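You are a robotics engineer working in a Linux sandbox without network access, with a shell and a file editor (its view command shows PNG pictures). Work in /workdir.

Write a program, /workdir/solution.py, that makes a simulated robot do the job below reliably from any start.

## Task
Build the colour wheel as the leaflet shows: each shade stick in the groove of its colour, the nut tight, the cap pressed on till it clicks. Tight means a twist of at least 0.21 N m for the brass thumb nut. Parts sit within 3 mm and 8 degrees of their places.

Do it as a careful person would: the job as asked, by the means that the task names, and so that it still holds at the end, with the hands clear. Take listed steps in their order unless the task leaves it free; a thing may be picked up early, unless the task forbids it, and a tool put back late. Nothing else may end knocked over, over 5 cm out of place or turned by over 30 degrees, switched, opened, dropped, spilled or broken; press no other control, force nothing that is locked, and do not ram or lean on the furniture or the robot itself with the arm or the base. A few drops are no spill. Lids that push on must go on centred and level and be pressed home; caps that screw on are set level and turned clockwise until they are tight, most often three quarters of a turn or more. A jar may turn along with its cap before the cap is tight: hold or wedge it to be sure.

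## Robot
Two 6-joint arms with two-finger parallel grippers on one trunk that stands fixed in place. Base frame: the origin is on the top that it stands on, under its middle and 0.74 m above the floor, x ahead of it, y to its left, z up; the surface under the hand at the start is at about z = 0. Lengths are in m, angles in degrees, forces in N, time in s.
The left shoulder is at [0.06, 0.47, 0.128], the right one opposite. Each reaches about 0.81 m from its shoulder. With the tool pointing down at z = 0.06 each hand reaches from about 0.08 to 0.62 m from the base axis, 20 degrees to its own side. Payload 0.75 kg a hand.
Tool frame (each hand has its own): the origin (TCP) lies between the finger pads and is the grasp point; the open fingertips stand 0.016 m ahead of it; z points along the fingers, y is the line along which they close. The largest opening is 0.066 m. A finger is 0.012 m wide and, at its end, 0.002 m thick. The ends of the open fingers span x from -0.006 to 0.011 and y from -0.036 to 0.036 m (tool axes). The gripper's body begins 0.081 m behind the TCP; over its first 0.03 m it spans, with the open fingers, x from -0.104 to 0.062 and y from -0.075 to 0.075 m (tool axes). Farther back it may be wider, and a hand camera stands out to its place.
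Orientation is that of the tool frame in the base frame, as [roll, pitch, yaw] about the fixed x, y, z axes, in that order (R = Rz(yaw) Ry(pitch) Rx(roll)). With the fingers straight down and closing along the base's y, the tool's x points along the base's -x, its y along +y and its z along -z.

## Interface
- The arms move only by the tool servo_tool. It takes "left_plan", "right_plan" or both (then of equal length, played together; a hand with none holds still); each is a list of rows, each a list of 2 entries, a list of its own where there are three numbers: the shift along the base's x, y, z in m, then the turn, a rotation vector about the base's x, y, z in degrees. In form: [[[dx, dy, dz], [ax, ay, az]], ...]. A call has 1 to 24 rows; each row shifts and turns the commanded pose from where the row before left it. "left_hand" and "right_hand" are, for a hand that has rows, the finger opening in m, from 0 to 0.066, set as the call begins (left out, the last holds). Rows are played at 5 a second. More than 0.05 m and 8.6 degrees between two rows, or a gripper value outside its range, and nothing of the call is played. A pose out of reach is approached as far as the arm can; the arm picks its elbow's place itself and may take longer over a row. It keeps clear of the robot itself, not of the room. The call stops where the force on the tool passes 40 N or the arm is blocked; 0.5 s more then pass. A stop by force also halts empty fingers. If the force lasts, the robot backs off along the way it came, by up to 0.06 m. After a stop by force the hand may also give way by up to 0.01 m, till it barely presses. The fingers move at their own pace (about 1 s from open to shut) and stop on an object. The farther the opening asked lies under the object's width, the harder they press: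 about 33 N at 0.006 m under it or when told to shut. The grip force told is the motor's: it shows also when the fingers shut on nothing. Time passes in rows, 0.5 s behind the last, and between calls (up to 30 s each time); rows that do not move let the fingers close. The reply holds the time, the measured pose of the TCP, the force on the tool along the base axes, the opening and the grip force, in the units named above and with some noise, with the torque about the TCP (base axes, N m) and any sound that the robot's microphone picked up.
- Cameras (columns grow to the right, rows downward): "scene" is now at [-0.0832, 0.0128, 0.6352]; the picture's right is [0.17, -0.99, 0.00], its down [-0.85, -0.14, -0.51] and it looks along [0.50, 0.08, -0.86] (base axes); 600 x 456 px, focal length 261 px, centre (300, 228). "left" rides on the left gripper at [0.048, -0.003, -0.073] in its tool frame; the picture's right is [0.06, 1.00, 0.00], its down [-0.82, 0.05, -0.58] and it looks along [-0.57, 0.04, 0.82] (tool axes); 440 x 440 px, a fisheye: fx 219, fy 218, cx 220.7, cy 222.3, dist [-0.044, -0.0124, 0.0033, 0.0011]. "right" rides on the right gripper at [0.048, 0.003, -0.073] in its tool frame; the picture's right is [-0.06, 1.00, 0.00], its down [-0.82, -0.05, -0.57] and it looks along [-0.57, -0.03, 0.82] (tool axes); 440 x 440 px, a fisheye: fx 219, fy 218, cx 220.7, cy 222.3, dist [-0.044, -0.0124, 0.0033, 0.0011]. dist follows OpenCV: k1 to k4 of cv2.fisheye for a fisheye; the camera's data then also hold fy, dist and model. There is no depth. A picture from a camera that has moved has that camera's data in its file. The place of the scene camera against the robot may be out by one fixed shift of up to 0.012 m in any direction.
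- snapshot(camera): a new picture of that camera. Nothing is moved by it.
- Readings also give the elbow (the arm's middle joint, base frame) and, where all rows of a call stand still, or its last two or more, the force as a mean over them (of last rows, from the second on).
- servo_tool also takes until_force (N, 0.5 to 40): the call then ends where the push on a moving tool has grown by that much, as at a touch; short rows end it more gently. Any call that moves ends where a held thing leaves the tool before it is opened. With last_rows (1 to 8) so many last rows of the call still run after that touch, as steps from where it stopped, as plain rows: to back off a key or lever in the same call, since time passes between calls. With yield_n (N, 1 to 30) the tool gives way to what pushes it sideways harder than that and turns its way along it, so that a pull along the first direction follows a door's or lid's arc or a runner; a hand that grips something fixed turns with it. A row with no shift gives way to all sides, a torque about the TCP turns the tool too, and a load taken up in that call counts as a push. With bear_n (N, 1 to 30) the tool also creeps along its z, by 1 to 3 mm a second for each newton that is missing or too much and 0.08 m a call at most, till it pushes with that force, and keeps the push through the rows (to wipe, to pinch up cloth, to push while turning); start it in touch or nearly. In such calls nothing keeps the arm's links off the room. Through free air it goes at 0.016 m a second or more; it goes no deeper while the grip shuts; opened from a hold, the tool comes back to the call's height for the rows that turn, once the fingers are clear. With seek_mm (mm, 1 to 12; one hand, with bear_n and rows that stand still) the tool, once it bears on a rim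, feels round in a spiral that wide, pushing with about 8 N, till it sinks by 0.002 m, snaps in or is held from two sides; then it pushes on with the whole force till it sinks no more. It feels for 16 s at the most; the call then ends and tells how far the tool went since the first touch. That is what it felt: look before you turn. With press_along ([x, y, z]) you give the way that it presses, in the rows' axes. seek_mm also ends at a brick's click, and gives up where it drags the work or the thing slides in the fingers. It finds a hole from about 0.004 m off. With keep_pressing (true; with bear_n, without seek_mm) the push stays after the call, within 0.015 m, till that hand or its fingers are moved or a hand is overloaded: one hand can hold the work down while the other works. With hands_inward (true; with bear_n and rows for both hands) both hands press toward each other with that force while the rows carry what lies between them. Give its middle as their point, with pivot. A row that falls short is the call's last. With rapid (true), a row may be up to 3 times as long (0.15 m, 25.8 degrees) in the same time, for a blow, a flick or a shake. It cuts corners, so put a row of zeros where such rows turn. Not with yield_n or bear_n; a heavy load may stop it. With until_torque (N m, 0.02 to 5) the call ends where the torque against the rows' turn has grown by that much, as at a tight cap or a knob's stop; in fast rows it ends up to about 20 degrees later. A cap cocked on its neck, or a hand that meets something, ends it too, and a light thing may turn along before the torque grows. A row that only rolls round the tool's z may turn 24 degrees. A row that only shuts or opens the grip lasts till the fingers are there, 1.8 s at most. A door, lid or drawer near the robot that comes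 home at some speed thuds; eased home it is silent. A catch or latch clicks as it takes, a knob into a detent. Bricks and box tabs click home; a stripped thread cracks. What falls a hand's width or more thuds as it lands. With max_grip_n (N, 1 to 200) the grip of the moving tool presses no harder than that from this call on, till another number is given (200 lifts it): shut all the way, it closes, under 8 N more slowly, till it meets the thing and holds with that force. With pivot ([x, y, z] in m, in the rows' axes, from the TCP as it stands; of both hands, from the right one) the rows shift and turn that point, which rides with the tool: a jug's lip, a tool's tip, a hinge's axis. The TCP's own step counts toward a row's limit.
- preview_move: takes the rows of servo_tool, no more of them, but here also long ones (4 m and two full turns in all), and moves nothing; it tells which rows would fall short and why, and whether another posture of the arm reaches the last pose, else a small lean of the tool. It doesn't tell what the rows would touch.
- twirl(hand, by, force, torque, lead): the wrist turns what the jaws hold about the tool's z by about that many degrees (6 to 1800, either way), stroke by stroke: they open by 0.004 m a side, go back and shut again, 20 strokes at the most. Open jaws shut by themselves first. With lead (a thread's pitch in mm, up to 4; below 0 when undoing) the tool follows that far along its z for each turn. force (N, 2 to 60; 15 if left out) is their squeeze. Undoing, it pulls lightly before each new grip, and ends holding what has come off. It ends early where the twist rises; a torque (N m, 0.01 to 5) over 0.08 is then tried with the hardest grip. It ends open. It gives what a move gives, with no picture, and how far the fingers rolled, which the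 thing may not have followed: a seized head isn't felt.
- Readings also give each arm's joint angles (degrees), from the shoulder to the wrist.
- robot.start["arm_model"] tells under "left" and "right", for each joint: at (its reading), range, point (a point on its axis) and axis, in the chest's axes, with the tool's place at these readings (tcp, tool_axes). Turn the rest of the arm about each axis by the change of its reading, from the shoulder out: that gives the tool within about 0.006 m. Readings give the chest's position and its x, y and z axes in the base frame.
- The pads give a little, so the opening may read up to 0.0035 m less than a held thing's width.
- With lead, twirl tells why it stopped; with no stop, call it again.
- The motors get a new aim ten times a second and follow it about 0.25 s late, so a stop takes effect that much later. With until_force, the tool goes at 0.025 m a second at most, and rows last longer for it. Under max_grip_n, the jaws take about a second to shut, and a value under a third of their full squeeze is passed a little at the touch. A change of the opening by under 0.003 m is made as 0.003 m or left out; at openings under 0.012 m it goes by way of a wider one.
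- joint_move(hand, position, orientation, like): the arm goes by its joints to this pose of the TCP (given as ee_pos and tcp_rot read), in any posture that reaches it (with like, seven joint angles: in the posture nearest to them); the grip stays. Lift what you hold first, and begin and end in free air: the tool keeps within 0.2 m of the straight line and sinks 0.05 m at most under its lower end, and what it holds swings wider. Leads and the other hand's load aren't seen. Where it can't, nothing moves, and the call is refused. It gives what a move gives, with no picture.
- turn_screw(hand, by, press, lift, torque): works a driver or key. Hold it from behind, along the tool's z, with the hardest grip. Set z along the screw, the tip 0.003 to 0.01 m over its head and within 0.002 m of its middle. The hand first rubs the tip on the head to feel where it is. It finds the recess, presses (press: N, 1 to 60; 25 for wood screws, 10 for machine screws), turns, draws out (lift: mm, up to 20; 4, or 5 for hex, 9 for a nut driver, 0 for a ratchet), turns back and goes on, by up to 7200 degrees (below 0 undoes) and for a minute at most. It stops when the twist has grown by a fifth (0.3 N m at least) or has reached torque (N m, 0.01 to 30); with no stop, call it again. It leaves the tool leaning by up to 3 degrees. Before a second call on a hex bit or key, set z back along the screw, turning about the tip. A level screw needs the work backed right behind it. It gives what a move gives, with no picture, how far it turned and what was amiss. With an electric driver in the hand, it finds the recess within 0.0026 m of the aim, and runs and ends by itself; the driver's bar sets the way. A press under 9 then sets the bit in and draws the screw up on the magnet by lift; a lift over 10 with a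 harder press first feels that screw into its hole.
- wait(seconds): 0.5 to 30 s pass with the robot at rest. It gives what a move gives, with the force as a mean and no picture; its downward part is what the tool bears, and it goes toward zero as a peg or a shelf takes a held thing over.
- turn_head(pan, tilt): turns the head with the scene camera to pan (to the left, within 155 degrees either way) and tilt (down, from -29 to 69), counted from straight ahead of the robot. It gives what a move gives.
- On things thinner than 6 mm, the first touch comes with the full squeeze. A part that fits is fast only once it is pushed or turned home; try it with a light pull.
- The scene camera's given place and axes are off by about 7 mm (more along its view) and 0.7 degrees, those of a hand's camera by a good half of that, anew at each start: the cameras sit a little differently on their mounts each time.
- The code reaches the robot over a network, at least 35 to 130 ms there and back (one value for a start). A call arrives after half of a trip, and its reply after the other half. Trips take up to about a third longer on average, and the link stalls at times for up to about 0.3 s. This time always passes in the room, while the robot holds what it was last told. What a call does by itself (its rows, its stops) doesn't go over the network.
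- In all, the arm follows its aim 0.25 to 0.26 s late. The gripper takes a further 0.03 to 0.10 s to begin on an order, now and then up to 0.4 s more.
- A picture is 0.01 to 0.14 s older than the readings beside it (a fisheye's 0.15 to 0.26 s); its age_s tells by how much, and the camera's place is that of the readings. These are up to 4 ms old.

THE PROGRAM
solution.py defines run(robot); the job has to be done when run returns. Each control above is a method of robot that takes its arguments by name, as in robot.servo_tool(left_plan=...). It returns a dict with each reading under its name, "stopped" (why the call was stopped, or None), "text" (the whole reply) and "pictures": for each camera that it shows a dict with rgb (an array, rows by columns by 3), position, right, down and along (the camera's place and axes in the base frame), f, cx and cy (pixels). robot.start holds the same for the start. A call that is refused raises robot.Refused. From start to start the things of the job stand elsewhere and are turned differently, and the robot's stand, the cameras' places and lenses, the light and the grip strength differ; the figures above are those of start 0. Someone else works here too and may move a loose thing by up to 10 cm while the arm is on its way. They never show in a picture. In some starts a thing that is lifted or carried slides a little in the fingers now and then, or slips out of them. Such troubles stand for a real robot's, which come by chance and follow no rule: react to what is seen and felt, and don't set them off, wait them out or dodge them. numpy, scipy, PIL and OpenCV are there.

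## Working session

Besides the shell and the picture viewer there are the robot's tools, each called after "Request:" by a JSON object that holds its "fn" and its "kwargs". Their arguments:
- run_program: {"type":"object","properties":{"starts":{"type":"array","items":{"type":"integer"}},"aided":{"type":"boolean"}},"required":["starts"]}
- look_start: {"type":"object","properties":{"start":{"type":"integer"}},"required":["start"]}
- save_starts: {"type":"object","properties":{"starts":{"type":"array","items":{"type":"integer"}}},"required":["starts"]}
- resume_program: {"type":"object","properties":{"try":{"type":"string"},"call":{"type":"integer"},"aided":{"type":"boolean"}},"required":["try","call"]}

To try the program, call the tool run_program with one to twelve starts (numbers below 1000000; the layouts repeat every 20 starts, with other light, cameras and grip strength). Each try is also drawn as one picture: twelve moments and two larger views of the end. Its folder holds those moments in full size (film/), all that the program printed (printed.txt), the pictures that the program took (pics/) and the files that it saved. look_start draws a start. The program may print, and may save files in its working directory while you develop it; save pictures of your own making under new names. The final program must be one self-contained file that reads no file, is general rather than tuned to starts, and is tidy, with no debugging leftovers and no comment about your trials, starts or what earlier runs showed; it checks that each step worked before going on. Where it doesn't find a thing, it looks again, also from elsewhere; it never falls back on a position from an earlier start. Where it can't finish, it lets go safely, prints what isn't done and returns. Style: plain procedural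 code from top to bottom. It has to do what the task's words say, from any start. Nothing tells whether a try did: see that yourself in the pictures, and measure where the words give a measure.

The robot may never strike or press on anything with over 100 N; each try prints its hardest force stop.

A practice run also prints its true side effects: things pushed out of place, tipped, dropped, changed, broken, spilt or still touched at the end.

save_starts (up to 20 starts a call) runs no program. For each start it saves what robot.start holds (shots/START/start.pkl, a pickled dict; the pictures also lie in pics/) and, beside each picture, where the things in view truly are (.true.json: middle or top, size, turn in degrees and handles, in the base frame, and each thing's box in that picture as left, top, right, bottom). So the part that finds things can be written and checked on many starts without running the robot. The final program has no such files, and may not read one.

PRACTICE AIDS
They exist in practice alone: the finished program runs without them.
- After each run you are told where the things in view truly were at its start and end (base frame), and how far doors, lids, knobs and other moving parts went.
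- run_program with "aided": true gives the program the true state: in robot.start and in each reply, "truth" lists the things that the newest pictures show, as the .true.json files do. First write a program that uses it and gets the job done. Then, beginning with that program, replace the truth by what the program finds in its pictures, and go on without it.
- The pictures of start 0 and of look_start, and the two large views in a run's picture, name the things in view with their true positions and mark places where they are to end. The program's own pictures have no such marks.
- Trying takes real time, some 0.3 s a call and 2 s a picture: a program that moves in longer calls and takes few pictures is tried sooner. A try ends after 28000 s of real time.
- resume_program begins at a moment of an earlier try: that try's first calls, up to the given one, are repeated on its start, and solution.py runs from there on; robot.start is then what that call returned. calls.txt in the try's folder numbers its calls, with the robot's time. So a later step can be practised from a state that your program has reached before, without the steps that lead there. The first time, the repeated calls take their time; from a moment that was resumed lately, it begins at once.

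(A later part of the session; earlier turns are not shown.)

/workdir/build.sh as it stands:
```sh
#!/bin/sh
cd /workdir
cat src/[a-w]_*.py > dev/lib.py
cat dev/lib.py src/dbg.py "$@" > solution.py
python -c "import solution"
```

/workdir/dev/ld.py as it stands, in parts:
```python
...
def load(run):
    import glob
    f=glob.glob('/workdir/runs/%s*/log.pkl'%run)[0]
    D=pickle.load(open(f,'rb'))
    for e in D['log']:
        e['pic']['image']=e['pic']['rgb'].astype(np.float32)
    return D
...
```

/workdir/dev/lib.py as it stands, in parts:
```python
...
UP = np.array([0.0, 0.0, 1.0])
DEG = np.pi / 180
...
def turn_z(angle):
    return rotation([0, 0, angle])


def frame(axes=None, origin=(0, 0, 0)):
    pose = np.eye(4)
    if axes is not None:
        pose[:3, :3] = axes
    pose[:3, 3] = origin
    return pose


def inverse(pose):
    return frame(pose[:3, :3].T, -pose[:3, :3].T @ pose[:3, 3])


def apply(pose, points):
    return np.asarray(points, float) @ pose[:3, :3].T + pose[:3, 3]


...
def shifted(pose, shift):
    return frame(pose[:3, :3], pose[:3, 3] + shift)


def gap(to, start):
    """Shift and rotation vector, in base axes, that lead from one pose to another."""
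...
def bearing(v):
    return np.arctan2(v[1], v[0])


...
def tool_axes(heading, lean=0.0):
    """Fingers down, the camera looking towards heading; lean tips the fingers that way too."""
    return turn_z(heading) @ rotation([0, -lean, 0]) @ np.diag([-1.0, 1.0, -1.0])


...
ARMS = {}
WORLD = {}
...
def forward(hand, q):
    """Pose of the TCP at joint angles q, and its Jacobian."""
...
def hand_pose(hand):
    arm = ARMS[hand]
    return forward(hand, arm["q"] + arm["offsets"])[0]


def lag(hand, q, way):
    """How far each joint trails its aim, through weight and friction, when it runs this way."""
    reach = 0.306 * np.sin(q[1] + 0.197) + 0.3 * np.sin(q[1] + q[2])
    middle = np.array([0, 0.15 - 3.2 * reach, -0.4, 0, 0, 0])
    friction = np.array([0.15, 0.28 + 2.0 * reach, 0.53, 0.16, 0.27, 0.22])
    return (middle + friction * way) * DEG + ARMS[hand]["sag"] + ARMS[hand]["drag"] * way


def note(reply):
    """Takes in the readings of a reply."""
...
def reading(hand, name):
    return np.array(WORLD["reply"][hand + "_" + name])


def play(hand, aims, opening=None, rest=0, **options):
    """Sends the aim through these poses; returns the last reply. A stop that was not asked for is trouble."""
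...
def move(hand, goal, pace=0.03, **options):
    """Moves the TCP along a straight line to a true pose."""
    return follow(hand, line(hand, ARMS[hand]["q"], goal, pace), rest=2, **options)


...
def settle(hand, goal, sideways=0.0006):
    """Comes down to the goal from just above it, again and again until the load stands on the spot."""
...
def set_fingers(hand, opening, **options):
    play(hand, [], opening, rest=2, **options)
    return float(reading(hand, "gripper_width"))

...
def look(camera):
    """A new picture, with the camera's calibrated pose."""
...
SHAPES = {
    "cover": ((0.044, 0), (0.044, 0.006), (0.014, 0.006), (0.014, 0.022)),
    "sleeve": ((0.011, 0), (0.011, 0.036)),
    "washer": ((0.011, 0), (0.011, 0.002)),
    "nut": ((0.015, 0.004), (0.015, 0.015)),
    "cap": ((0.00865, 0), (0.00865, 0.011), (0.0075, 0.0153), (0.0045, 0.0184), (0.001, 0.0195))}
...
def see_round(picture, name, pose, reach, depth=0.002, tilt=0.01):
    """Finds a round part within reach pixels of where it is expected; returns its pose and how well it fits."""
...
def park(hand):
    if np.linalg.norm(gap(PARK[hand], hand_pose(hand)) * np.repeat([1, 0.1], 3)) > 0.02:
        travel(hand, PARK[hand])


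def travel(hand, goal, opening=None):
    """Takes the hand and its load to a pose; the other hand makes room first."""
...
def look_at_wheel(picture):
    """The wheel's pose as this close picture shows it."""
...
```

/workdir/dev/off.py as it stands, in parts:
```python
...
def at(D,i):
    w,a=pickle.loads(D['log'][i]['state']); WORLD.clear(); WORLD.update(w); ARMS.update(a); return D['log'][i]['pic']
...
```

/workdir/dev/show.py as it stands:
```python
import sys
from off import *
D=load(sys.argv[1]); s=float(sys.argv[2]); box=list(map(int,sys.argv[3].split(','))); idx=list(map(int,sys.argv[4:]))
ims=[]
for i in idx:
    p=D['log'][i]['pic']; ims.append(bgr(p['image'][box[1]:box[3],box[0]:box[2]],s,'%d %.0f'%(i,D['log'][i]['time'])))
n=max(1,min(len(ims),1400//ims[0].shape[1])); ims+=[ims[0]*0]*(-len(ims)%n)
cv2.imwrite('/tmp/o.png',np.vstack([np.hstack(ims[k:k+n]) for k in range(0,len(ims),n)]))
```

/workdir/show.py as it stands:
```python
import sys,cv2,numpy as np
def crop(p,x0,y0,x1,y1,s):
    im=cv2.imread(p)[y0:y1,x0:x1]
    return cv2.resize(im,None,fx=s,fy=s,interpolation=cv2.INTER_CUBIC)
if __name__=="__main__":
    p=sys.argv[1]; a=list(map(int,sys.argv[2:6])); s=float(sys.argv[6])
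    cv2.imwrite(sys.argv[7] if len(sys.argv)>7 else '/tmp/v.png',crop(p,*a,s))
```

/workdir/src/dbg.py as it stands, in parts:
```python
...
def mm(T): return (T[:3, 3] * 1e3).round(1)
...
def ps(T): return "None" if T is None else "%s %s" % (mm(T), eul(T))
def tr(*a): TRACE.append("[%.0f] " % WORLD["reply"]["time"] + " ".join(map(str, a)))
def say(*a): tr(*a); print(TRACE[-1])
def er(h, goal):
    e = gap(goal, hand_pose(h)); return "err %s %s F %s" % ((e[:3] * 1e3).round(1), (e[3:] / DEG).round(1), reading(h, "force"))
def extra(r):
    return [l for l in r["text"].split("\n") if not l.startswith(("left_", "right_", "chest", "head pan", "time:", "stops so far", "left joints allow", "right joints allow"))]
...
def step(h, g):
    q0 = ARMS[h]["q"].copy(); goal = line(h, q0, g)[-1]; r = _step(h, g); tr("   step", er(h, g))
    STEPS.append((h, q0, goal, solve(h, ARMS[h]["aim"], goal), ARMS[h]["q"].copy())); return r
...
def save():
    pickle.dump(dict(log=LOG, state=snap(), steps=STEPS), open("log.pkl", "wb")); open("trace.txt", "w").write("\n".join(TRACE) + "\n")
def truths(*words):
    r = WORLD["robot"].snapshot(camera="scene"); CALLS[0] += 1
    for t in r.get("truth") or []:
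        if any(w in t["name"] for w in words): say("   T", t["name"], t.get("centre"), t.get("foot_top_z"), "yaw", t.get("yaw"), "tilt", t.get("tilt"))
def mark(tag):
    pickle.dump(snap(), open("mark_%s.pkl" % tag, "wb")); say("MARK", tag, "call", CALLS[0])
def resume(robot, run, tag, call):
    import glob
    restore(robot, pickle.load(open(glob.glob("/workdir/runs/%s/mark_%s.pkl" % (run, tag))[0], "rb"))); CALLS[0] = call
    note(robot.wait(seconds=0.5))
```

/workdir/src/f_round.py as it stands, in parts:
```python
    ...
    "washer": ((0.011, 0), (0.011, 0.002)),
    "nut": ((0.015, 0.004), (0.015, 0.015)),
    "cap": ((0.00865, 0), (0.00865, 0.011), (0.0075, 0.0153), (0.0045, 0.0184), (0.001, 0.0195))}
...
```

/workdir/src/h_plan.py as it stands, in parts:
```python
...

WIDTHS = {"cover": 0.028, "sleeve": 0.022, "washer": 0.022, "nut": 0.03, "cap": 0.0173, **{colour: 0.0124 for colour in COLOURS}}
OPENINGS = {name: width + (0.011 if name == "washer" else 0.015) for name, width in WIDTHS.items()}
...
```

View /tmp/o.png

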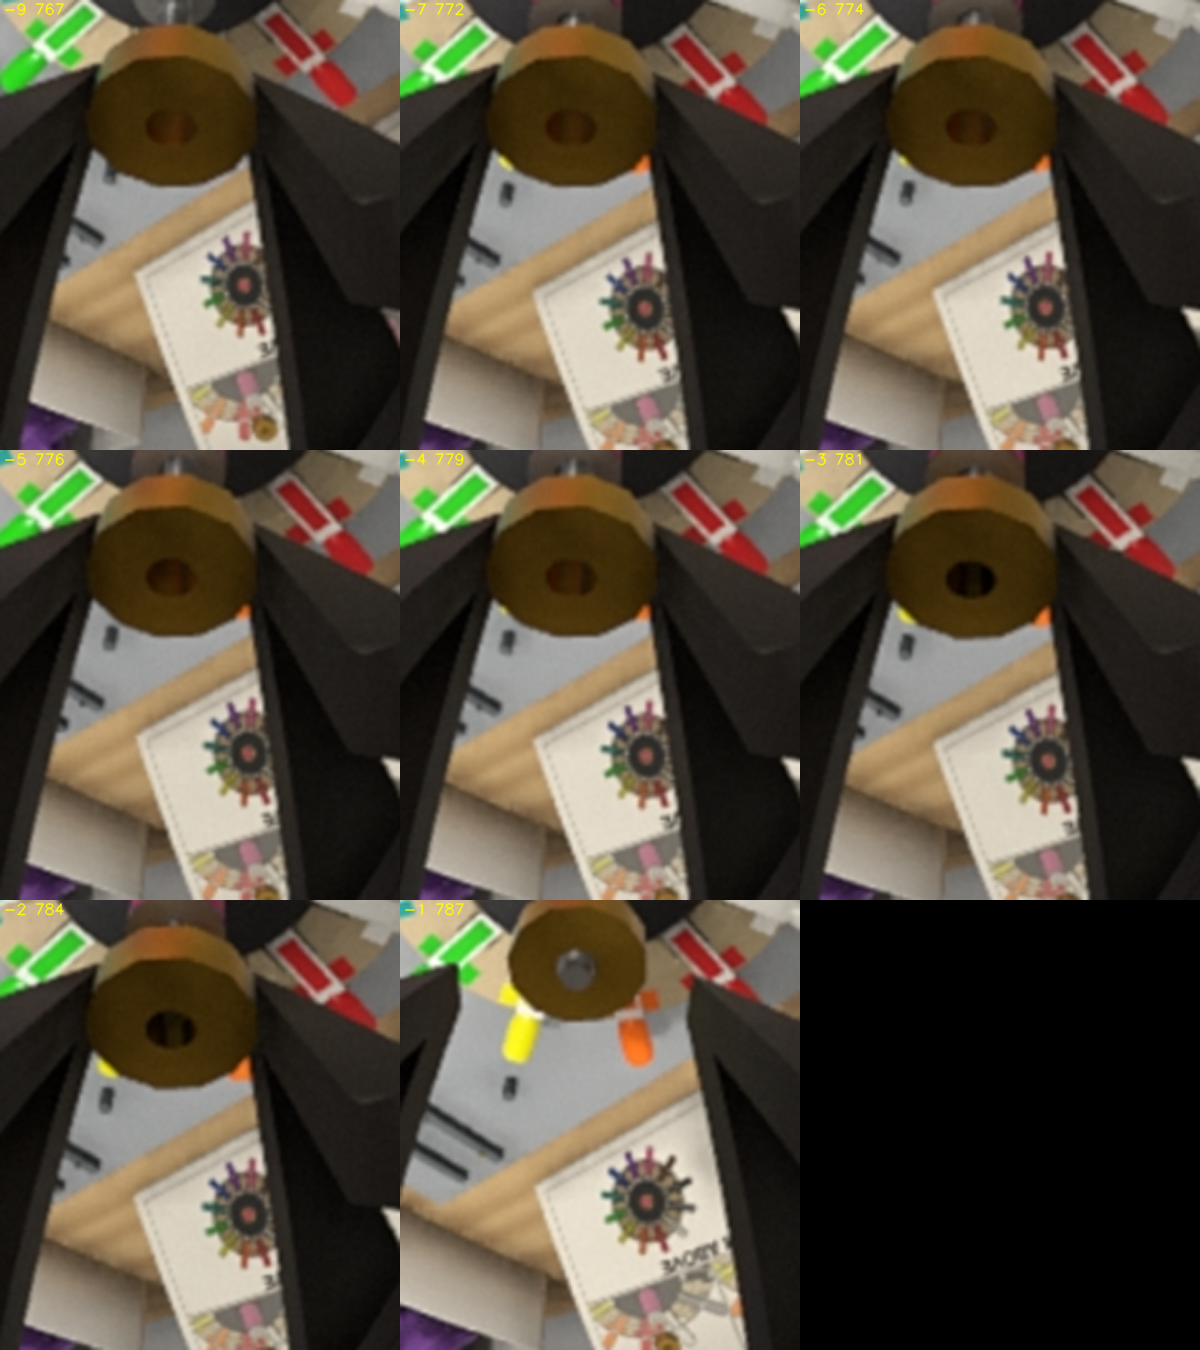

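```bash
cd /workdir/dev; grep -h -A14 '"brass' ../shots/1/pics/*.true.json | tr -d ' \n' | cut -c1-600; echo; cat > q11.py <<'EOF'
from off import *
import dev.lib as L
D=load('022')
for R,lo in ((0.015,0.004),(0.0146,0.004),(0.0143,0.004),(0.0143,0.005),(0.014,0.004)):
    L.SHAPES['nut']=((R,lo),(R,0.015)); print('R',R,lo)
    for i in (1,2,3):
        p=at(D,i); T=frame(None,[0.212,-0.0965,0.007])
        for k in range(2): T,sh=see_round(p,'nut',T,6,0.01,0.002)
        print('  table',i,T[:3,3]*1e3,round(sh,2))
    for i in (4,5,7,9,12,13):
        p=at(D,i); h=p['hand']; T=hand_pose(h)@ARMS[h]['held']
        for k in range(2): T,sh=see_round(p,'nut',T,6,0.01,0.005)
        print('  hand',i,(inverse(hand_pose(h))@T)[:3,3]*1e3,(inverse(WORLD['wheel'])@T)[:3,3]*1e3,round(sh,2))
    p=at(D,14); T=WORLD['wheel']@frame(None,UP*0.073)
    for k in range(2): T,sh=see_round(p,'nut',T,14,0.01,0.005)
    print('  post',(inverse(WORLD['wheel'])@T)[:3,3]*1e3,round(sh,2))
EOF
python q11.py; python show.py 022 3 120,100,320,300 1 2 3 -1
```

```text
R 0.015 0.004
  table 1 [210.6  -94.84   6.88] 1.0
  table 2 [212.36 -96.89   4.73] 0.9
  table 3 [212.11 -96.65   5.95] 0.92
  hand 4 [ 4.12  0.23 18.01] [-101.88 -103.41  -26.32] 0.93
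  hand 5 [ 3.67  0.04 18.85] [  0.72   0.56 103.23] 0.8
  hand 7 [ 3.56 -0.1  18.88] [ 0.14  0.54 93.92] 0.75
  hand 9 [ 3.97 -0.03 18.26] [-0.06  0.75 86.13] 0.91
  hand 12 [ 4.09 -0.11 17.59] [ 1.08 -0.95 78.68] 0.91
  hand 13 [ 3.99 -0.09 17.72] [ 1.29 -1.02 76.62] 0.95
  post [ 1.47 -1.13 66.33] 0.74
R 0.0146 0.004
  table 1 [210.57 -94.92  10.11] 1.0
  table 2 [211.96 -95.31   7.52] 0.9
  table 3 [211.79 -95.07   8.15] 0.93
  hand 4 [ 5.2   0.23 16.09] [-102.28 -102.08  -24.61] 0.97
  hand 5 [ 5.21  0.23 16.02] [ -0.53   2.14 105.74] 0.76
  hand 7 [ 5.08  0.1  16.15] [-1.08  2.05 96.38] 0.81
  hand 9 [ 5.41  0.12 15.66] [-1.29  2.16 88.44] 0.87
  hand 12 [ 5.36 -0.02 15.32] [-0.05  0.28 80.68] 0.89
  hand 13 [ 5.31  0.03 15.35] [ 0.14  0.28 78.7 ] 0.9
  post [ 0.27  0.08 68.94] 0.75
R 0.0143 0.004
  table 1 [210.57 -94.99  12.44] 1.0
  table 2 [211.62 -94.01   9.75] 0.92
  table 3 [211.57 -94.05   9.57] 0.92
  hand 4 [ 6.07  0.29 14.61] [-102.55 -101.    -23.3 ] 0.97
  hand 5 [ 6.1   0.25 14.58] [ -1.29   2.97 107.01] 0.82
  hand 7 [ 5.89  0.13 14.8 ] [-1.79  2.78 97.58] 0.82
  hand 9 [ 6.2   0.13 14.32] [-2.    2.88 89.63] 0.9
  hand 12 [ 6.25  0.04 13.69] [-0.84  1.15 82.11] 0.85
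  hand 13 [ 6.21  0.09 13.74] [-0.65  1.16 80.12] 0.89
  post [-0.56  1.02 70.93] 0.78
R 0.0143 0.005
  table 1 [210.57 -94.99  12.44] 1.0
  table 2 [211.56 -93.81  10.02] 0.93
  table 3 [211.46 -93.7    9.99] 0.88
  hand 4 [ 6.45  0.27 14.1 ] [-102.7  -100.56  -22.87] 0.95
  hand 5 [ 6.37  0.27 14.23] [ -1.5    3.21 107.31] 0.9
  hand 7 [ 6.13  0.16 14.53] [-1.97  2.99 97.81] 0.83
  hand 9 [ 6.39  0.09 14.09] [-2.19  3.01 89.82] 0.92
  hand 12 [ 6.51  0.05 13.35] [-1.06  1.38 82.4 ] 0.92
  hand 13 [ 6.58  0.09 13.26] [-0.97  1.47 80.53] 0.95
  post [-0.55  1.02 70.92] 0.8
R 0.014 0.004
  table 1 [210.57 -95.06  15.07] 1.0
  table 2 [211.31 -92.8   11.85] 0.9
  table 3 [211.33 -92.96  11.09] 0.9
  hand 4 [ 7.    0.34 12.99] [-102.85  -99.84  -21.87] 0.92
  hand 5 [ 7.01  0.29 12.99] [ -2.07   3.83 108.42] 0.77
  hand 7 [ 6.85  0.15 13.09] [-2.63  3.65 99.12] 0.84
  hand 9 [ 7.11  0.15 12.71] [-2.83  3.72 91.06] 0.87
  hand 12 [ 7.07  0.07 12.26] [-1.59  1.91 83.36] 0.84
  hand 13 [ 7.08  0.13 12.22] [-1.42  1.98 81.45] 0.85
  post [-1.45  1.95 72.92] 0.78
```

View /tmp/o.png

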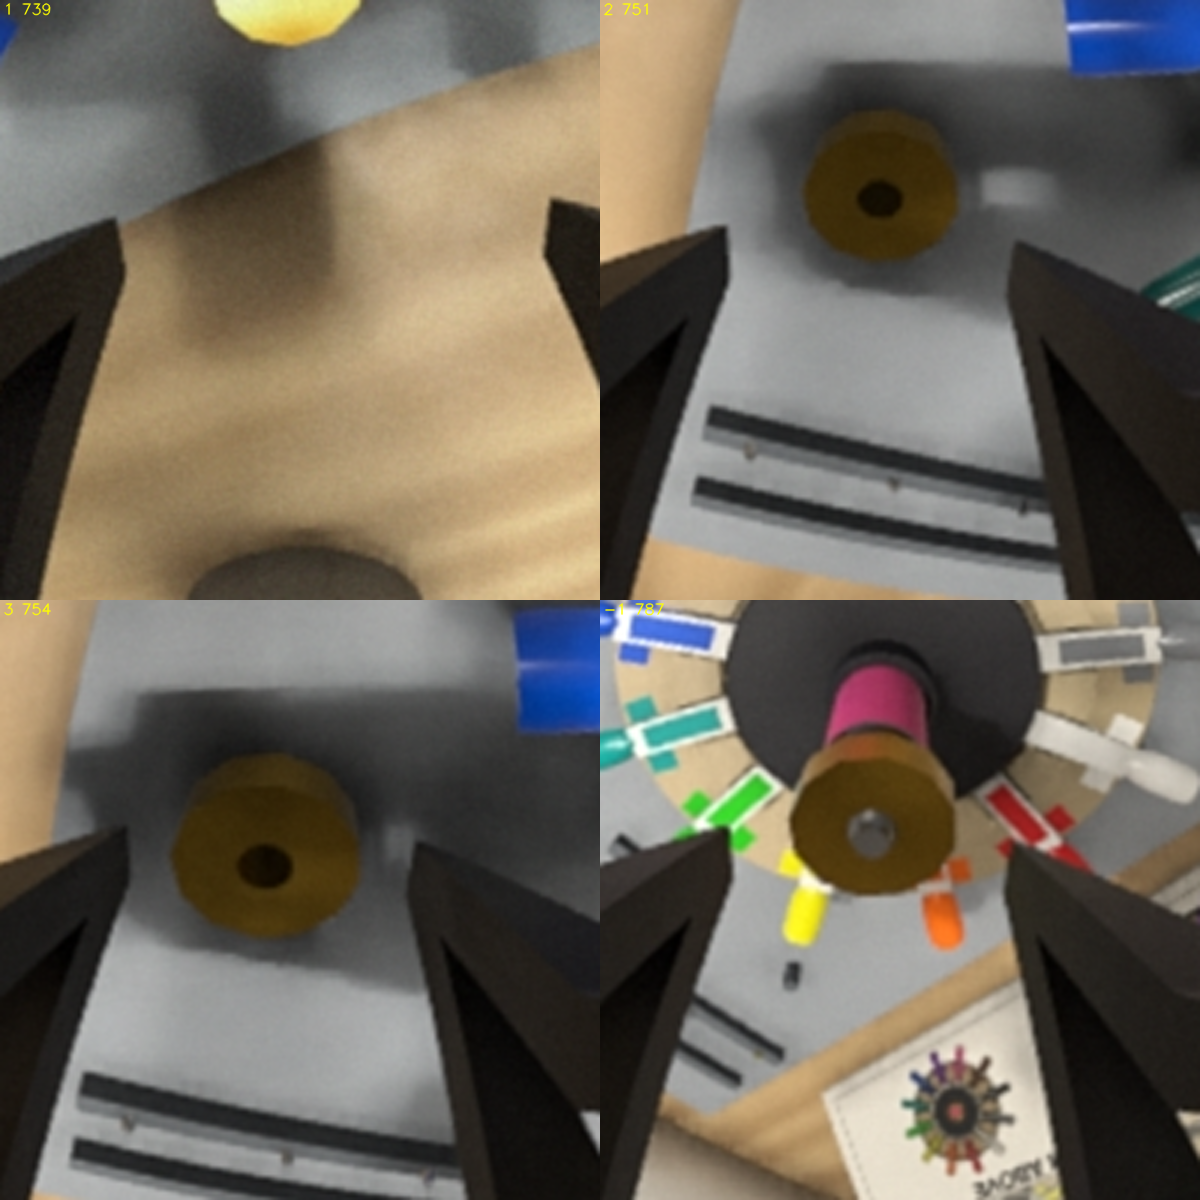

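```bash
cd /workdir; tail -3 runs/022_start0/calls.txt; head -2 runs/022_start0/calls.txt; sed -i 's/"nut": ((0.015, 0.004), (0.015, 0.015))/"nut": ((0.01465, 0.004), (0.01465, 0.015))/' src/f_round.py; sed -i 's/"nut": 0.03, "cap"/"nut": 0.029, "cap"/' src/h_plan.py
cat >> src/dbg.py <<'EOF'
def nut_view(hand, z):
    p = look(hand); wheel = look_at_wheel(p); T, sh = see_round(p, "nut", wheel @ frame(None, UP * z), 14, 0.006, 0.005)
    say("  nut", mm(inverse(wheel) @ T), round(sh, 2), "wheel", ps(wheel)); return wheel, (inverse(wheel) @ T)[2, 3]
EOF
cat > src/x7.py <<'EOF'
def run(robot):
    try:
        resume(robot, "022_start0", "rest", 618)
        hand = "left"; arm = ARMS[hand]; z = 0.069
        head = bearing(WORLD["wheel"][:3, 3] - arm["shoulder"])
        def at(wheel, z, up): return frame(tool_axes(head), apply(wheel, UP * (z + 0.004 + 0.016 + up)))
        travel(hand, at(WORLD["wheel"], z, 0.022), 0.044)
        wheel, z = nut_view(hand, z)
        for k in range(3):
            settle(hand, at(wheel, z, 0)); say(er(hand, at(wheel, z, 0)), reading(hand, "joint angles"))
            r = note(robot.twirl(hand=hand, by=360, force=15, lead=1.5, torque=0.06)); say(r["stopped"], extra(r), er(hand, at(wheel, z, 0)), reading(hand, "gripper_width"), reading(hand, "wrist_torque"))
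            arm["aim"] = forward(hand, arm["q"])[0]
            set_fingers(hand, 0.044); move(hand, at(wheel, z, 0.022))
            wheel, z = nut_view(hand, z)
        mark("turned"); park(hand); truths("nut", "stand")
    except Exception:
        traceback.print_exc()
    save()
EOF
./build.sh src/x7.py
```

```text
616 787.4 s snapshot
617 791.9 s servo_tool
618 792.1 s snapshot
1 3.0 s servo_tool
2 3.9 s joint_move
```

Request:
{"fn": "resume_program", "kwargs": {"try": "022_start0", "call": 618, "aided": true}}

```text
start 0: the program ran to its end; ended at 997 s after 48 calls; force stops 0; side effects: none; picture: runs/023_start0/film.png
truly, at the start (base frame, m): wheel stand middle [0.319, 0.002, 0.071], turned -91.0 degrees; red shade stick middle [0.347, 0.253, 0.019], turned 89.0 degrees; orange shade stick middle [0.379, -0.227, 0.019], turned -91.0 degrees; yellow shade stick middle [0.215, 0.256, 0.019], turned 89.0 degrees; green shade stick middle [0.247, -0.224, 0.019], turned -91.0 degrees; teal shade stick middle [0.435, 0.251, 0.019], turned 89.0 degrees; blue shade stick middle [0.291, -0.225, 0.019], turned -91.0 degrees; purple shade stick middle [0.259, 0.255, 0.019], turned 89.0 degrees; pink shade stick middle [0.423, -0.228, 0.019], turned -91.0 degrees; brown shade stick middle [0.203, -0.223, 0.019], turned -91.0 degrees; black shade stick middle [0.391, 0.252, 0.019], turned 89.0 degrees; grey shade stick middle [0.335, -0.226, 0.019], turned -91.0 degrees; white shade stick middle [0.303, 0.254, 0.019], turned 89.0 degrees; black wheel cover middle [0.393, 0.147, 0.019], turned -91.0 degrees; pink grip sleeve middle [0.446, -0.154, 0.026], turned 139.0 degrees; wide washer middle [0.316, -0.136, 0.017], turned -91.0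 degrees
truly, at the end (base frame, m): wheel stand middle [0.318, 0.002, 0.071], turned -92.0 degrees; red shade stick middle [0.385, 0.0, 0.048], turned -1.0 degrees; orange shade stick middle [0.375, -0.033, 0.048], turned -32.0 degrees; yellow shade stick middle [0.35, -0.057, 0.048], turned -62.0 degrees; green shade stick middle [0.315, -0.064, 0.048], turned -94.0 degrees; teal shade stick middle [0.283, -0.054, 0.048], turned -122.0 degrees; blue shade stick middle [0.26, -0.03, 0.048], turned -152.0 degrees; purple shade stick middle [0.252, 0.005, 0.048], turned 178.0 degrees; pink shade stick middle [0.262, 0.037, 0.048], turned 148.0 degrees; brown shade stick middle [0.287, 0.061, 0.048], turned 118.0 degrees; black shade stick middle [0.321, 0.068, 0.048], turned 88.0 degrees; grey shade stick middle [0.354, 0.058, 0.048], turned 58.0 degrees; white shade stick middle [0.377, 0.033, 0.048], turned 28.0 degrees; black wheel cover middle [0.318, 0.002, 0.06], turned -94.0 degrees; pink grip sleeve middle [0.318, 0.001, 0.088], turned 168.0 degrees; wide washer middle [0.318, 0.002, 0.107], turned -34.0 degrees
[797]   nut [ 0.3 -0.2 69.1] 0.84 wheel [316.6   3.3  46.6] [ 0.1  0.2 -1.9]
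[804] err [ 0.4 -0.2 -1.4] [ 0.  -0.1 -0.2] F [ 10.2 -15.8   3.5] [59.4 38.   0.  49.8  4.1 92.4 -4.4]
[840] the force on the tool changed by as much as was asked; the commanded pose is now the measured one ['stopped: the force on the tool changed by as much as was asked; the commanded pose is now the measured one', 'fingers rolled: 150.0', 'strokes: 2'] err [  0.5  -0.7 -15.4] [ -0.4   0.3 170.7] F [-7.8 11.6 -6.9] 0.066 [-0.17 -0.18  0.04]
[848]   nut [ 0.2 -0.  68.8] 0.81 wheel [316.4   3.2  46.4] [ 0.   0.1 -2. ]
[855] err [ 0.2  0.  -0.7] [ 0.1  0.  -0. ] F [ 10.9 -18.1   3. ] [59.4 37.9  0.  50.2  4.  92.  -4.5]
[926] the force on the tool changed by as much as was asked; the commanded pose is now the measured one ['stopped: the force on the tool changed by as much as was asked; the commanded pose is now the measured one', 'fingers rolled: 128.0', 'strokes: 5'] err [  1.5  -2.  -29.3] [ -0.3   1.3 148.6] F [-6.7 10.  -7. ] 0.0642 [-0.2  -0.14  0.05]
[933]   nut [-0.1  0.2 68.8] 0.76 wheel [316.7   3.   46.5] [ 0.1  0.3 -2. ]
[952] err [-0.3  0.  -0.3] [ 0.  -0.  -0.1] F [  5.8 -11.2   4.1] [59.4 38.2  0.  49.8  4.  92.2 -4.4]
[986] the arm has no room for the strokes ['fingers rolled: 153.0', 'strokes: 5', 'stopped: the arm has no room for the strokes'] err [ 1.1 -0.9  0.4] [  0.3  -0.5 153.5] F [-1.9  3.1 -0.5] 0.0271 [ 0.06 -0.01  0.06]
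[993]   nut [ 0.2  0.1 68.2] 0.74 wheel [316.1   3.1  46.8] [-0.   0.1 -2.5]
[993] MARK turned call 664
[997]    T wheel stand [0.318, 0.002, 0.071] [0.008, 0.135] yaw -92.0 tilt 0
```

View /workdir/runs/023_start0/film.png

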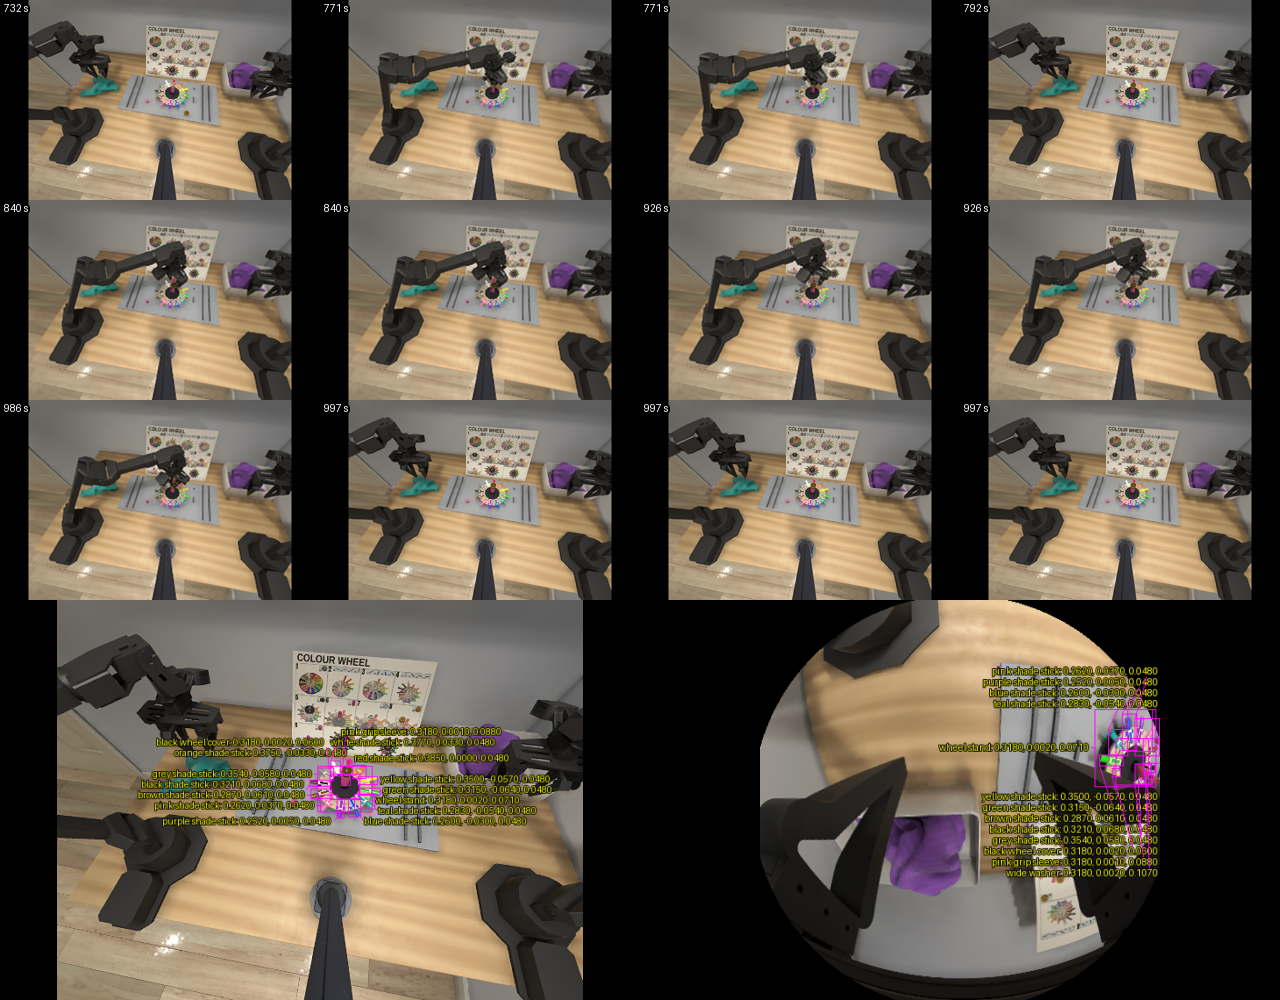

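```bash
cd /workdir; cat > src/x7.py <<'EOF'
def run(robot):
    try:
        resume(robot, "022_start0", "rest", 618)
        hand = "left"; arm = ARMS[hand]; z = 0.069
        head = bearing(WORLD["wheel"][:3, 3] - arm["shoulder"]) + 135 * DEG
        def at(wheel, z, up): return frame(tool_axes(head), apply(wheel, UP * (z + 0.004 + 0.016 + up)))
        travel(hand, at(WORLD["wheel"], z, 0.022), 0.044)
        wheel, z = nut_view(hand, z)
        for k in range(9):
            settle(hand, at(wheel, z, 0)); say(er(hand, at(wheel, z, 0)), reading(hand, "joint angles")[-1])
            set_fingers(hand, 0.0, max_grip_n=25); out = []; turned = 0
            for j in range(6):
                r = play(hand, [arm["aim"] @ frame(turn_z(45 * DEG))], until_torque=0.12); turned += 45
                out.append("%.0f:%.2f/%.1f" % (reading(hand, "joint angles")[-1], reading(hand, "wrist_torque")[2], 1e3 * reading(hand, "gripper_width")))
                if r["stopped"] or extra(r): say(r["stopped"], extra(r)); break
            say(" ".join(out), er(hand, at(wheel, z, 0)))
            if r["stopped"]: mark("snug"); break
            set_fingers(hand, 0.044)
            play(hand, [arm["aim"] @ frame(turn_z(-a * DEG)) for a in range(45, turned + 1, 45)], rest=2)
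            wheel, z = nut_view(hand, z)
    except Exception:
        traceback.print_exc()
    save()
EOF
./build.sh src/x7.py
```

```text
(no output)
```

Request:
{"fn": "resume_program", "kwargs": {"try": "022_start0", "call": 618, "aided": true}}

```text
start 0: the program ran to its end; ended at 891 s after 58 calls; force stops 0; side effects: none; picture: runs/024_start0/film.png
truly, at the start (base frame, m): wheel stand middle [0.319, 0.002, 0.071], turned -91.0 degrees; red shade stick middle [0.347, 0.253, 0.019], turned 89.0 degrees; orange shade stick middle [0.379, -0.227, 0.019], turned -91.0 degrees; yellow shade stick middle [0.215, 0.256, 0.019], turned 89.0 degrees; green shade stick middle [0.247, -0.224, 0.019], turned -91.0 degrees; teal shade stick middle [0.435, 0.251, 0.019], turned 89.0 degrees; blue shade stick middle [0.291, -0.225, 0.019], turned -91.0 degrees; purple shade stick middle [0.259, 0.255, 0.019], turned 89.0 degrees; pink shade stick middle [0.423, -0.228, 0.019], turned -91.0 degrees; brown shade stick middle [0.203, -0.223, 0.019], turned -91.0 degrees; black shade stick middle [0.391, 0.252, 0.019], turned 89.0 degrees; grey shade stick middle [0.335, -0.226, 0.019], turned -91.0 degrees; white shade stick middle [0.303, 0.254, 0.019], turned 89.0 degrees; black wheel cover middle [0.393, 0.147, 0.019], turned -91.0 degrees; pink grip sleeve middle [0.446, -0.154, 0.026], turned 139.0 degrees; wide washer middle [0.316, -0.136, 0.017], turned -91.0 degrees
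truly, at the end (base frame, m): wheel stand middle [0.317, 0.004, 0.071], turned -141.0 degrees; red shade stick middle [0.359, -0.047, 0.048], turned -50.0 degrees; orange shade stick middle [0.328, -0.061, 0.048], turned -81.0 degrees; yellow shade stick middle [0.293, -0.057, 0.048], turned -111.0 degrees; green shade stick middle [0.265, -0.037, 0.048], turned -143.0 degrees; teal shade stick middle [0.252, -0.005, 0.048], turned -172.0 degrees; blue shade stick middle [0.255, 0.028, 0.048], turned 159.0 degrees; purple shade stick middle [0.276, 0.056, 0.048], turned 129.0 degrees; pink shade stick middle [0.307, 0.07, 0.048], turned 99.0 degrees; brown shade stick middle [0.341, 0.066, 0.048], turned 69.0 degrees; black shade stick middle [0.369, 0.046, 0.048], turned 39.0 degrees; grey shade stick middle [0.383, 0.015, 0.048], turned 9.0 degrees; white shade stick middle [0.379, -0.019, 0.048], turned -21.0 degrees; black wheel cover middle [0.317, 0.005, 0.06], turned -143.0 degrees; pink grip sleeve middle [0.317, 0.005, 0.088], turned 119.0 degrees; wide washer middle [0.317, 0.005, 0.107], turned -83.0 degrees
[798]   nut [ 0.1  0.  68.9] 0.76 wheel [316.6   3.8  46.9] [ 0.   0.1 -1.9]
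[808] err [ 0.3 -0.  -0.5] [-0.1 -0.   0. ] F [ 10.7 -18.6   3.3] 130.5
[821] 86:0.04/28.6 41:0.05/28.6 -4:0.03/27.0 -49:0.03/27.0 -94:0.00/27.0 -139:0.04/27.0 err [-1.4 -0.3 -5.1] [  0.8  -0.2 -90.7] F [ 1.7  0.1 -5.4]
[831]   nut [ 0.3  0.4 68.6] 0.76 wheel [316.2   3.7  46.8] [ 0.1  0.1 -2.1]
[833] err [ 0.3  0.1 -0.5] [ 0.2 -0.   0.2] F [ 1.4 -2.2  5.6] 130.3
[847] 86:0.11/27.0 41:0.05/27.0 -4:0.06/27.0 -49:0.05/27.0 -94:0.06/27.0 -139:0.03/27.0 err [1.  0.1 4. ] [ -0.4   0.4 -90.4] F [  6.  -10.4  12.9]
[857]   nut [ 0.1  0.3 68.1] 0.72 wheel [316.2   3.7  46.7] [ 0.1  0.1 -2.1]
[867] err [-0.1  0.5 -0.1] [ 0.1  0.  -0. ] F [ 10.6 -18.4   2.9] 130.5
[880] 86:0.03/27.0 41:0.10/27.0 -4:0.04/27.0 -49:0.00/27.0 -94:-0.01/27.0 -139:0.04/27.0 err [ 1.8 -1.9  0.2] [ -0.5  -0.  -90.9] F [ 4.  -9.5  0.1]
Traceback (most recent call last):
  File "solution.py", line 1537, in run
    wheel, z = nut_view(hand, z)
               ~~~~~~~~^^^^^^^^^
  File "solution.py", line 1516, in nut_view
    p = look(hand); wheel = look_at_wheel(p); T, sh = see_round(p, "nut", wheel @ frame(None, UP * z), 14, 0.006, 0.005)
                            ~~~~~~~~~~~~~^^^
  File "solution.py", line 1267, in look_at_wheel
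    raise Trouble("the wheel is not where it was")
<run_path>.Trouble: the wheel is not where it was
```

```bash
cd /workdir; cat > src/x7.py <<'EOF'
def run(robot):
    try:
        resume(robot, "022_start0", "rest", 618)
        hand = "left"; arm = ARMS[hand]; z = 0.069
        head = bearing(WORLD["wheel"][:3, 3] - arm["shoulder"]) + 135 * DEG
        def at(wheel, z, up): return frame(tool_axes(head), apply(wheel, UP * (z + 0.004 + 0.016 + up)))
        def row(g): return "%s %s T%s w%.1f" % ((arm["q"] / DEG).round(1), (-gap(g, hand_pose(hand))[:3] * 1e3).round(1), reading(hand, "wrist_torque")[2], 1e3 * reading(hand, "gripper_width")) + " F%s" % reading(hand, "force")
        travel(hand, at(WORLD["wheel"], z, 0.022), 0.044)
        wheel, z = nut_view(hand, z)
        say(np.cross(arm["axes"][5], arm["tcp"][:3, 2]) / DEG, np.cross(arm["axes"][5], arm["tcp"][:3, 3] - arm["points"][5]) * 1e3)
        g = at(wheel, z, 0.022); step(hand, shifted(g, UP * 0.005)); step(hand, g); say(row(g))
        for j in range(3): play(hand, [arm["aim"] @ frame(turn_z(90 * DEG))], rest=2); say("free", row(g))
        for j in range(3): play(hand, [arm["aim"] @ frame(turn_z(-90 * DEG))], until_torque=0.3); say("back", row(g))
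        for k in range(2):
            g = at(wheel, z, 0); settle(hand, g); say(row(g))
            set_fingers(hand, 0.0, max_grip_n=25); say(row(g))
            for j in range(3):
                r = play(hand, [arm["aim"] @ frame(turn_z(90 * DEG))], until_torque=0.15, bear_n=5); say("bear", row(g), extra(r))
                arm["aim"] = forward(hand, arm["q"])[0]
                if r["stopped"]: break
            set_fingers(hand, 0.044); say(row(g))
            step(hand, shifted(hand_pose(hand), UP * 0.02)); move(hand, at(wheel, z, 0.022))
            wheel, z = nut_view(hand, z)
    except Exception:
        traceback.print_exc()
    save()
EOF
./build.sh src/x7.py
```

```text
(no output)
```

Request:
{"fn": "resume_program", "kwargs": {"try": "022_start0", "call": 618}}

```text
start 0: the program ran to its end; ended at 878 s after 45 calls; force stops 0; side effects: none; picture: runs/025_start0/film.png
truly, at the start (base frame, m): wheel stand middle [0.319, 0.002, 0.071], turned -91.0 degrees; red shade stick middle [0.347, 0.253, 0.019], turned 89.0 degrees; orange shade stick middle [0.379, -0.227, 0.019], turned -91.0 degrees; yellow shade stick middle [0.215, 0.256, 0.019], turned 89.0 degrees; green shade stick middle [0.247, -0.224, 0.019], turned -91.0 degrees; teal shade stick middle [0.435, 0.251, 0.019], turned 89.0 degrees; blue shade stick middle [0.291, -0.225, 0.019], turned -91.0 degrees; purple shade stick middle [0.259, 0.255, 0.019], turned 89.0 degrees; pink shade stick middle [0.423, -0.228, 0.019], turned -91.0 degrees; brown shade stick middle [0.203, -0.223, 0.019], turned -91.0 degrees; black shade stick middle [0.391, 0.252, 0.019], turned 89.0 degrees; grey shade stick middle [0.335, -0.226, 0.019], turned -91.0 degrees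; white shade stick middle [0.303, 0.254, 0.019], turned 89.0 degrees; black wheel cover middle [0.393, 0.147, 0.019], turned -91.0 degrees; pink grip sleeve middle [0.446, -0.154, 0.026], turned 139.0 degrees; wide washer middle [0.316, -0.136, 0.017], turned -91.0 degrees
truly, at the end (base frame, m): wheel stand middle [0.319, 0.002, 0.071], turned -91.0 degrees; red shade stick middle [0.385, 0.001, 0.048], turned -1.0 degrees; orange shade stick middle [0.375, -0.032, 0.048], turned -31.0 degrees; yellow shade stick middle [0.35, -0.056, 0.048], turned -62.0 degrees; green shade stick middle [0.316, -0.064, 0.048], turned -93.0 degrees; teal shade stick middle [0.284, -0.054, 0.048], turned -122.0 degrees; blue shade stick middle [0.261, -0.03, 0.048], turned -151.0 degrees; purple shade stick middle [0.253, 0.004, 0.048], turned 179.0 degrees; pink shade stick middle [0.262, 0.037, 0.048], turned 149.0 degrees; brown shade stick middle [0.287, 0.06, 0.048], turned 119.0 degrees; black shade stick middle [0.321, 0.069, 0.048], turned 88.0 degrees; grey shade stick middle [0.353, 0.059, 0.048], turned 59.0 degrees; white shade stick middle [0.377, 0.034, 0.048], turned 29.0 degrees; black wheel cover middle [0.318, 0.002, 0.06], turned -93.0 degrees; pink grip sleeve middle [0.319, 0.002, 0.088], turned 169.0 degrees; wide washer middle [0.319, 0.002, 0.107], turned -34.0 degrees
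[798]   nut [ 0.2  0.3 68.7] 0.84 wheel [316.5   3.7  46.8] [ 0.   0.1 -1.9]
[798] [-0.    0.05  0.  ] [-0.07  0.05  0.  ]
[802] [ 59.5  38.5  45.5   4.   96.4 130.4] [-0.5 -0.  -2.6] T-0.02 w45.1 F[ 2.  -3.3  4.5]
[805] free [59.5 38.7 45.8  4.  96.6 40.9] [-1.2  1.1 -5.2] T0.05 w45.1 F[-10.1  18.2  -6.2]
[808] free [ 59.5  38.9  46.2   3.9  96.  -49.2] [-0.8  0.2 -9. ] T0.03 w45.1 F[ 2.5 -4.4  2.8]
[812] free [  59.5   38.9   45.8    3.7   96.1 -138.9] [ 0.2  0.1 -7.9] T0.0 w45.1 F[ 4.5 -7.2  5.1]
[815] back [ 59.6  38.9  45.7   3.7  96.6 -49.7] [-0.9  1.  -6.6] T0.0 w45.1 F[-4.3  8.3 -0.4]
[817] back [59.6 39.  45.8  3.9 96.2 40.4] [-1.1 -0.4 -8.4] T0.0 w45.1 F[ 0.7 -1.   0.6]
[820] back [ 59.6  39.   45.8   3.9  96.4 130.5] [-1.5 -0.1 -8.4] T0.03 w45.1 F[-6.1  9.5 -3.2]
[830] [ 59.4  37.9  50.7   4.1  91.7 130.5] [-0.   0.3 -1.3] T-0.03 w45.1 F[  6.2 -10.9   2.9]
[832] [ 59.4  37.9  50.7   4.1  91.7 130.5] [ 0.3  0.4 -1.4] T0.02 w28.6 F[  8.5 -12.3   4.1]
[835] bear [59.4 37.  53.   4.1 89.1 40.8] [ 0.1 -0.5 -5.9] T0.04 w26.8 F[ 4.2 -7.4  7.9] []
[838] bear [ 59.4  37.   53.4   4.3  88.8 -49.2] [-0.2 -0.5 -7.4] T0.04 w26.8 F[-8.2 12.3 -0.8] []
[841] bear [  59.4   36.9   55.2    4.3   87.1 -139.5] [ -0.6  -0.4 -16.1] T0.03 w24.1 F[-5.2  8.9 -0.1] []
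[843] [  59.5   37.5   54.8    4.2   87.6 -139.7] [ -1.3  -0.1 -19.7] T0.04 w44.1 F[-6.3 10.2 -1.4]
[853]   nut [ 0.3  0.4 67.5] 0.76 wheel [316.5   3.6  46.7] [ 0.1  0.1 -1.9]
[856] [ 59.5  38.   50.5   4.   91.7 130.8] [-0.   0.  -0.6] T-0.06 w44.1 F[  6.  -12.3   4.3]
[857] [ 59.4  38.   50.6   4.   91.7 130.7] [ 0.2  0.2 -0.7] T-0.02 w27.0 F[ 1.5 -4.1 -0.6]
[860] bear [59.4 37.  52.5  4.  89.6 40.9] [ 0.5 -0.3 -1.3] T0.03 w27.0 F[ 3.  -4.4  9. ] []
[863] bear [ 59.4  37.   52.5   4.3  89.6 -48.9] [-0.2 -0.6 -1.9] T0.06 w27.0 F[-4.4  6.   2.6] []
[866] bear [  59.3   37.    53.4    4.4   88.9 -138.9] [-0.4 -0.1 -6.3] T0.04 w27.0 F[ 1.  -1.9  7.9] []
[867] [  59.3   37.3   53.5    4.4   89.1 -139.4] [-0.7  0.9 -9.6] T0.03 w43.9 F[-4.9 10.4 -1.9]
[878]   nut [ 0.3  0.7 65.8] 0.81 wheel [316.5   3.5  46.7] [ 0.   0.1 -1.9]
```

```bash
cd /workdir; cat > src/x7.py <<'EOF'
def run(robot):
    try:
        resume(robot, "022_start0", "rest", 618)
        hand = "left"; arm = ARMS[hand]; z = 0.069
        head = bearing(WORLD["wheel"][:3, 3] - arm["shoulder"]) + 135 * DEG
        def at(wheel, z, up): return frame(tool_axes(head), apply(wheel, UP * (z + 0.004 + 0.016 + up)))
        def row(g): return "%.0f %s T%s w%.1f" % (arm["q"][5] / DEG, (-gap(g, hand_pose(hand))[:3] * 1e3).round(1), reading(hand, "wrist_torque")[2], 1e3 * reading(hand, "gripper_width")) + " F%s" % reading(hand, "force")
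        def neutral(): return forward(hand, arm["q"] + lag(hand, arm["q"], 0))[0]
        travel(hand, at(WORLD["wheel"], z, 0.022), 0.044)
        wheel, z = nut_view(hand, z)
        for k, push in enumerate((0, 0, 0.008, 0.008, 0.016, 0.016, 0.016)):
            g = at(wheel, z, 0); settle(hand, g); play(hand, [neutral()], rest=1); say("push", push, row(g))
            set_fingers(hand, 0.0, max_grip_n=200); tr(row(g), reading(hand, "grip_force"))
            play(hand, [shifted(arm["aim"], -UP * push)], rest=3); say("  ", row(g)); turned = 0
            for j in range(3):
                r = play(hand, [arm["aim"] @ frame(turn_z(90 * DEG))], until_torque=0.15, rest=0); say("  ", row(g), extra(r)); turned += 90
                if r["stopped"]: break
            if r["stopped"]: mark("snug"); break
            play(hand, [neutral()], rest=1); set_fingers(hand, 0.044); tr(row(g))
            play(hand, [arm["aim"] @ frame(turn_z(-a * DEG)) for a in range(90, turned + 1, 90)], rest=2); say("  back", row(g))
            wheel, z = nut_view(hand, z)
    except Exception:
        traceback.print_exc()
    save()
EOF
./build.sh src/x7.py
```

```text
(no output)
```

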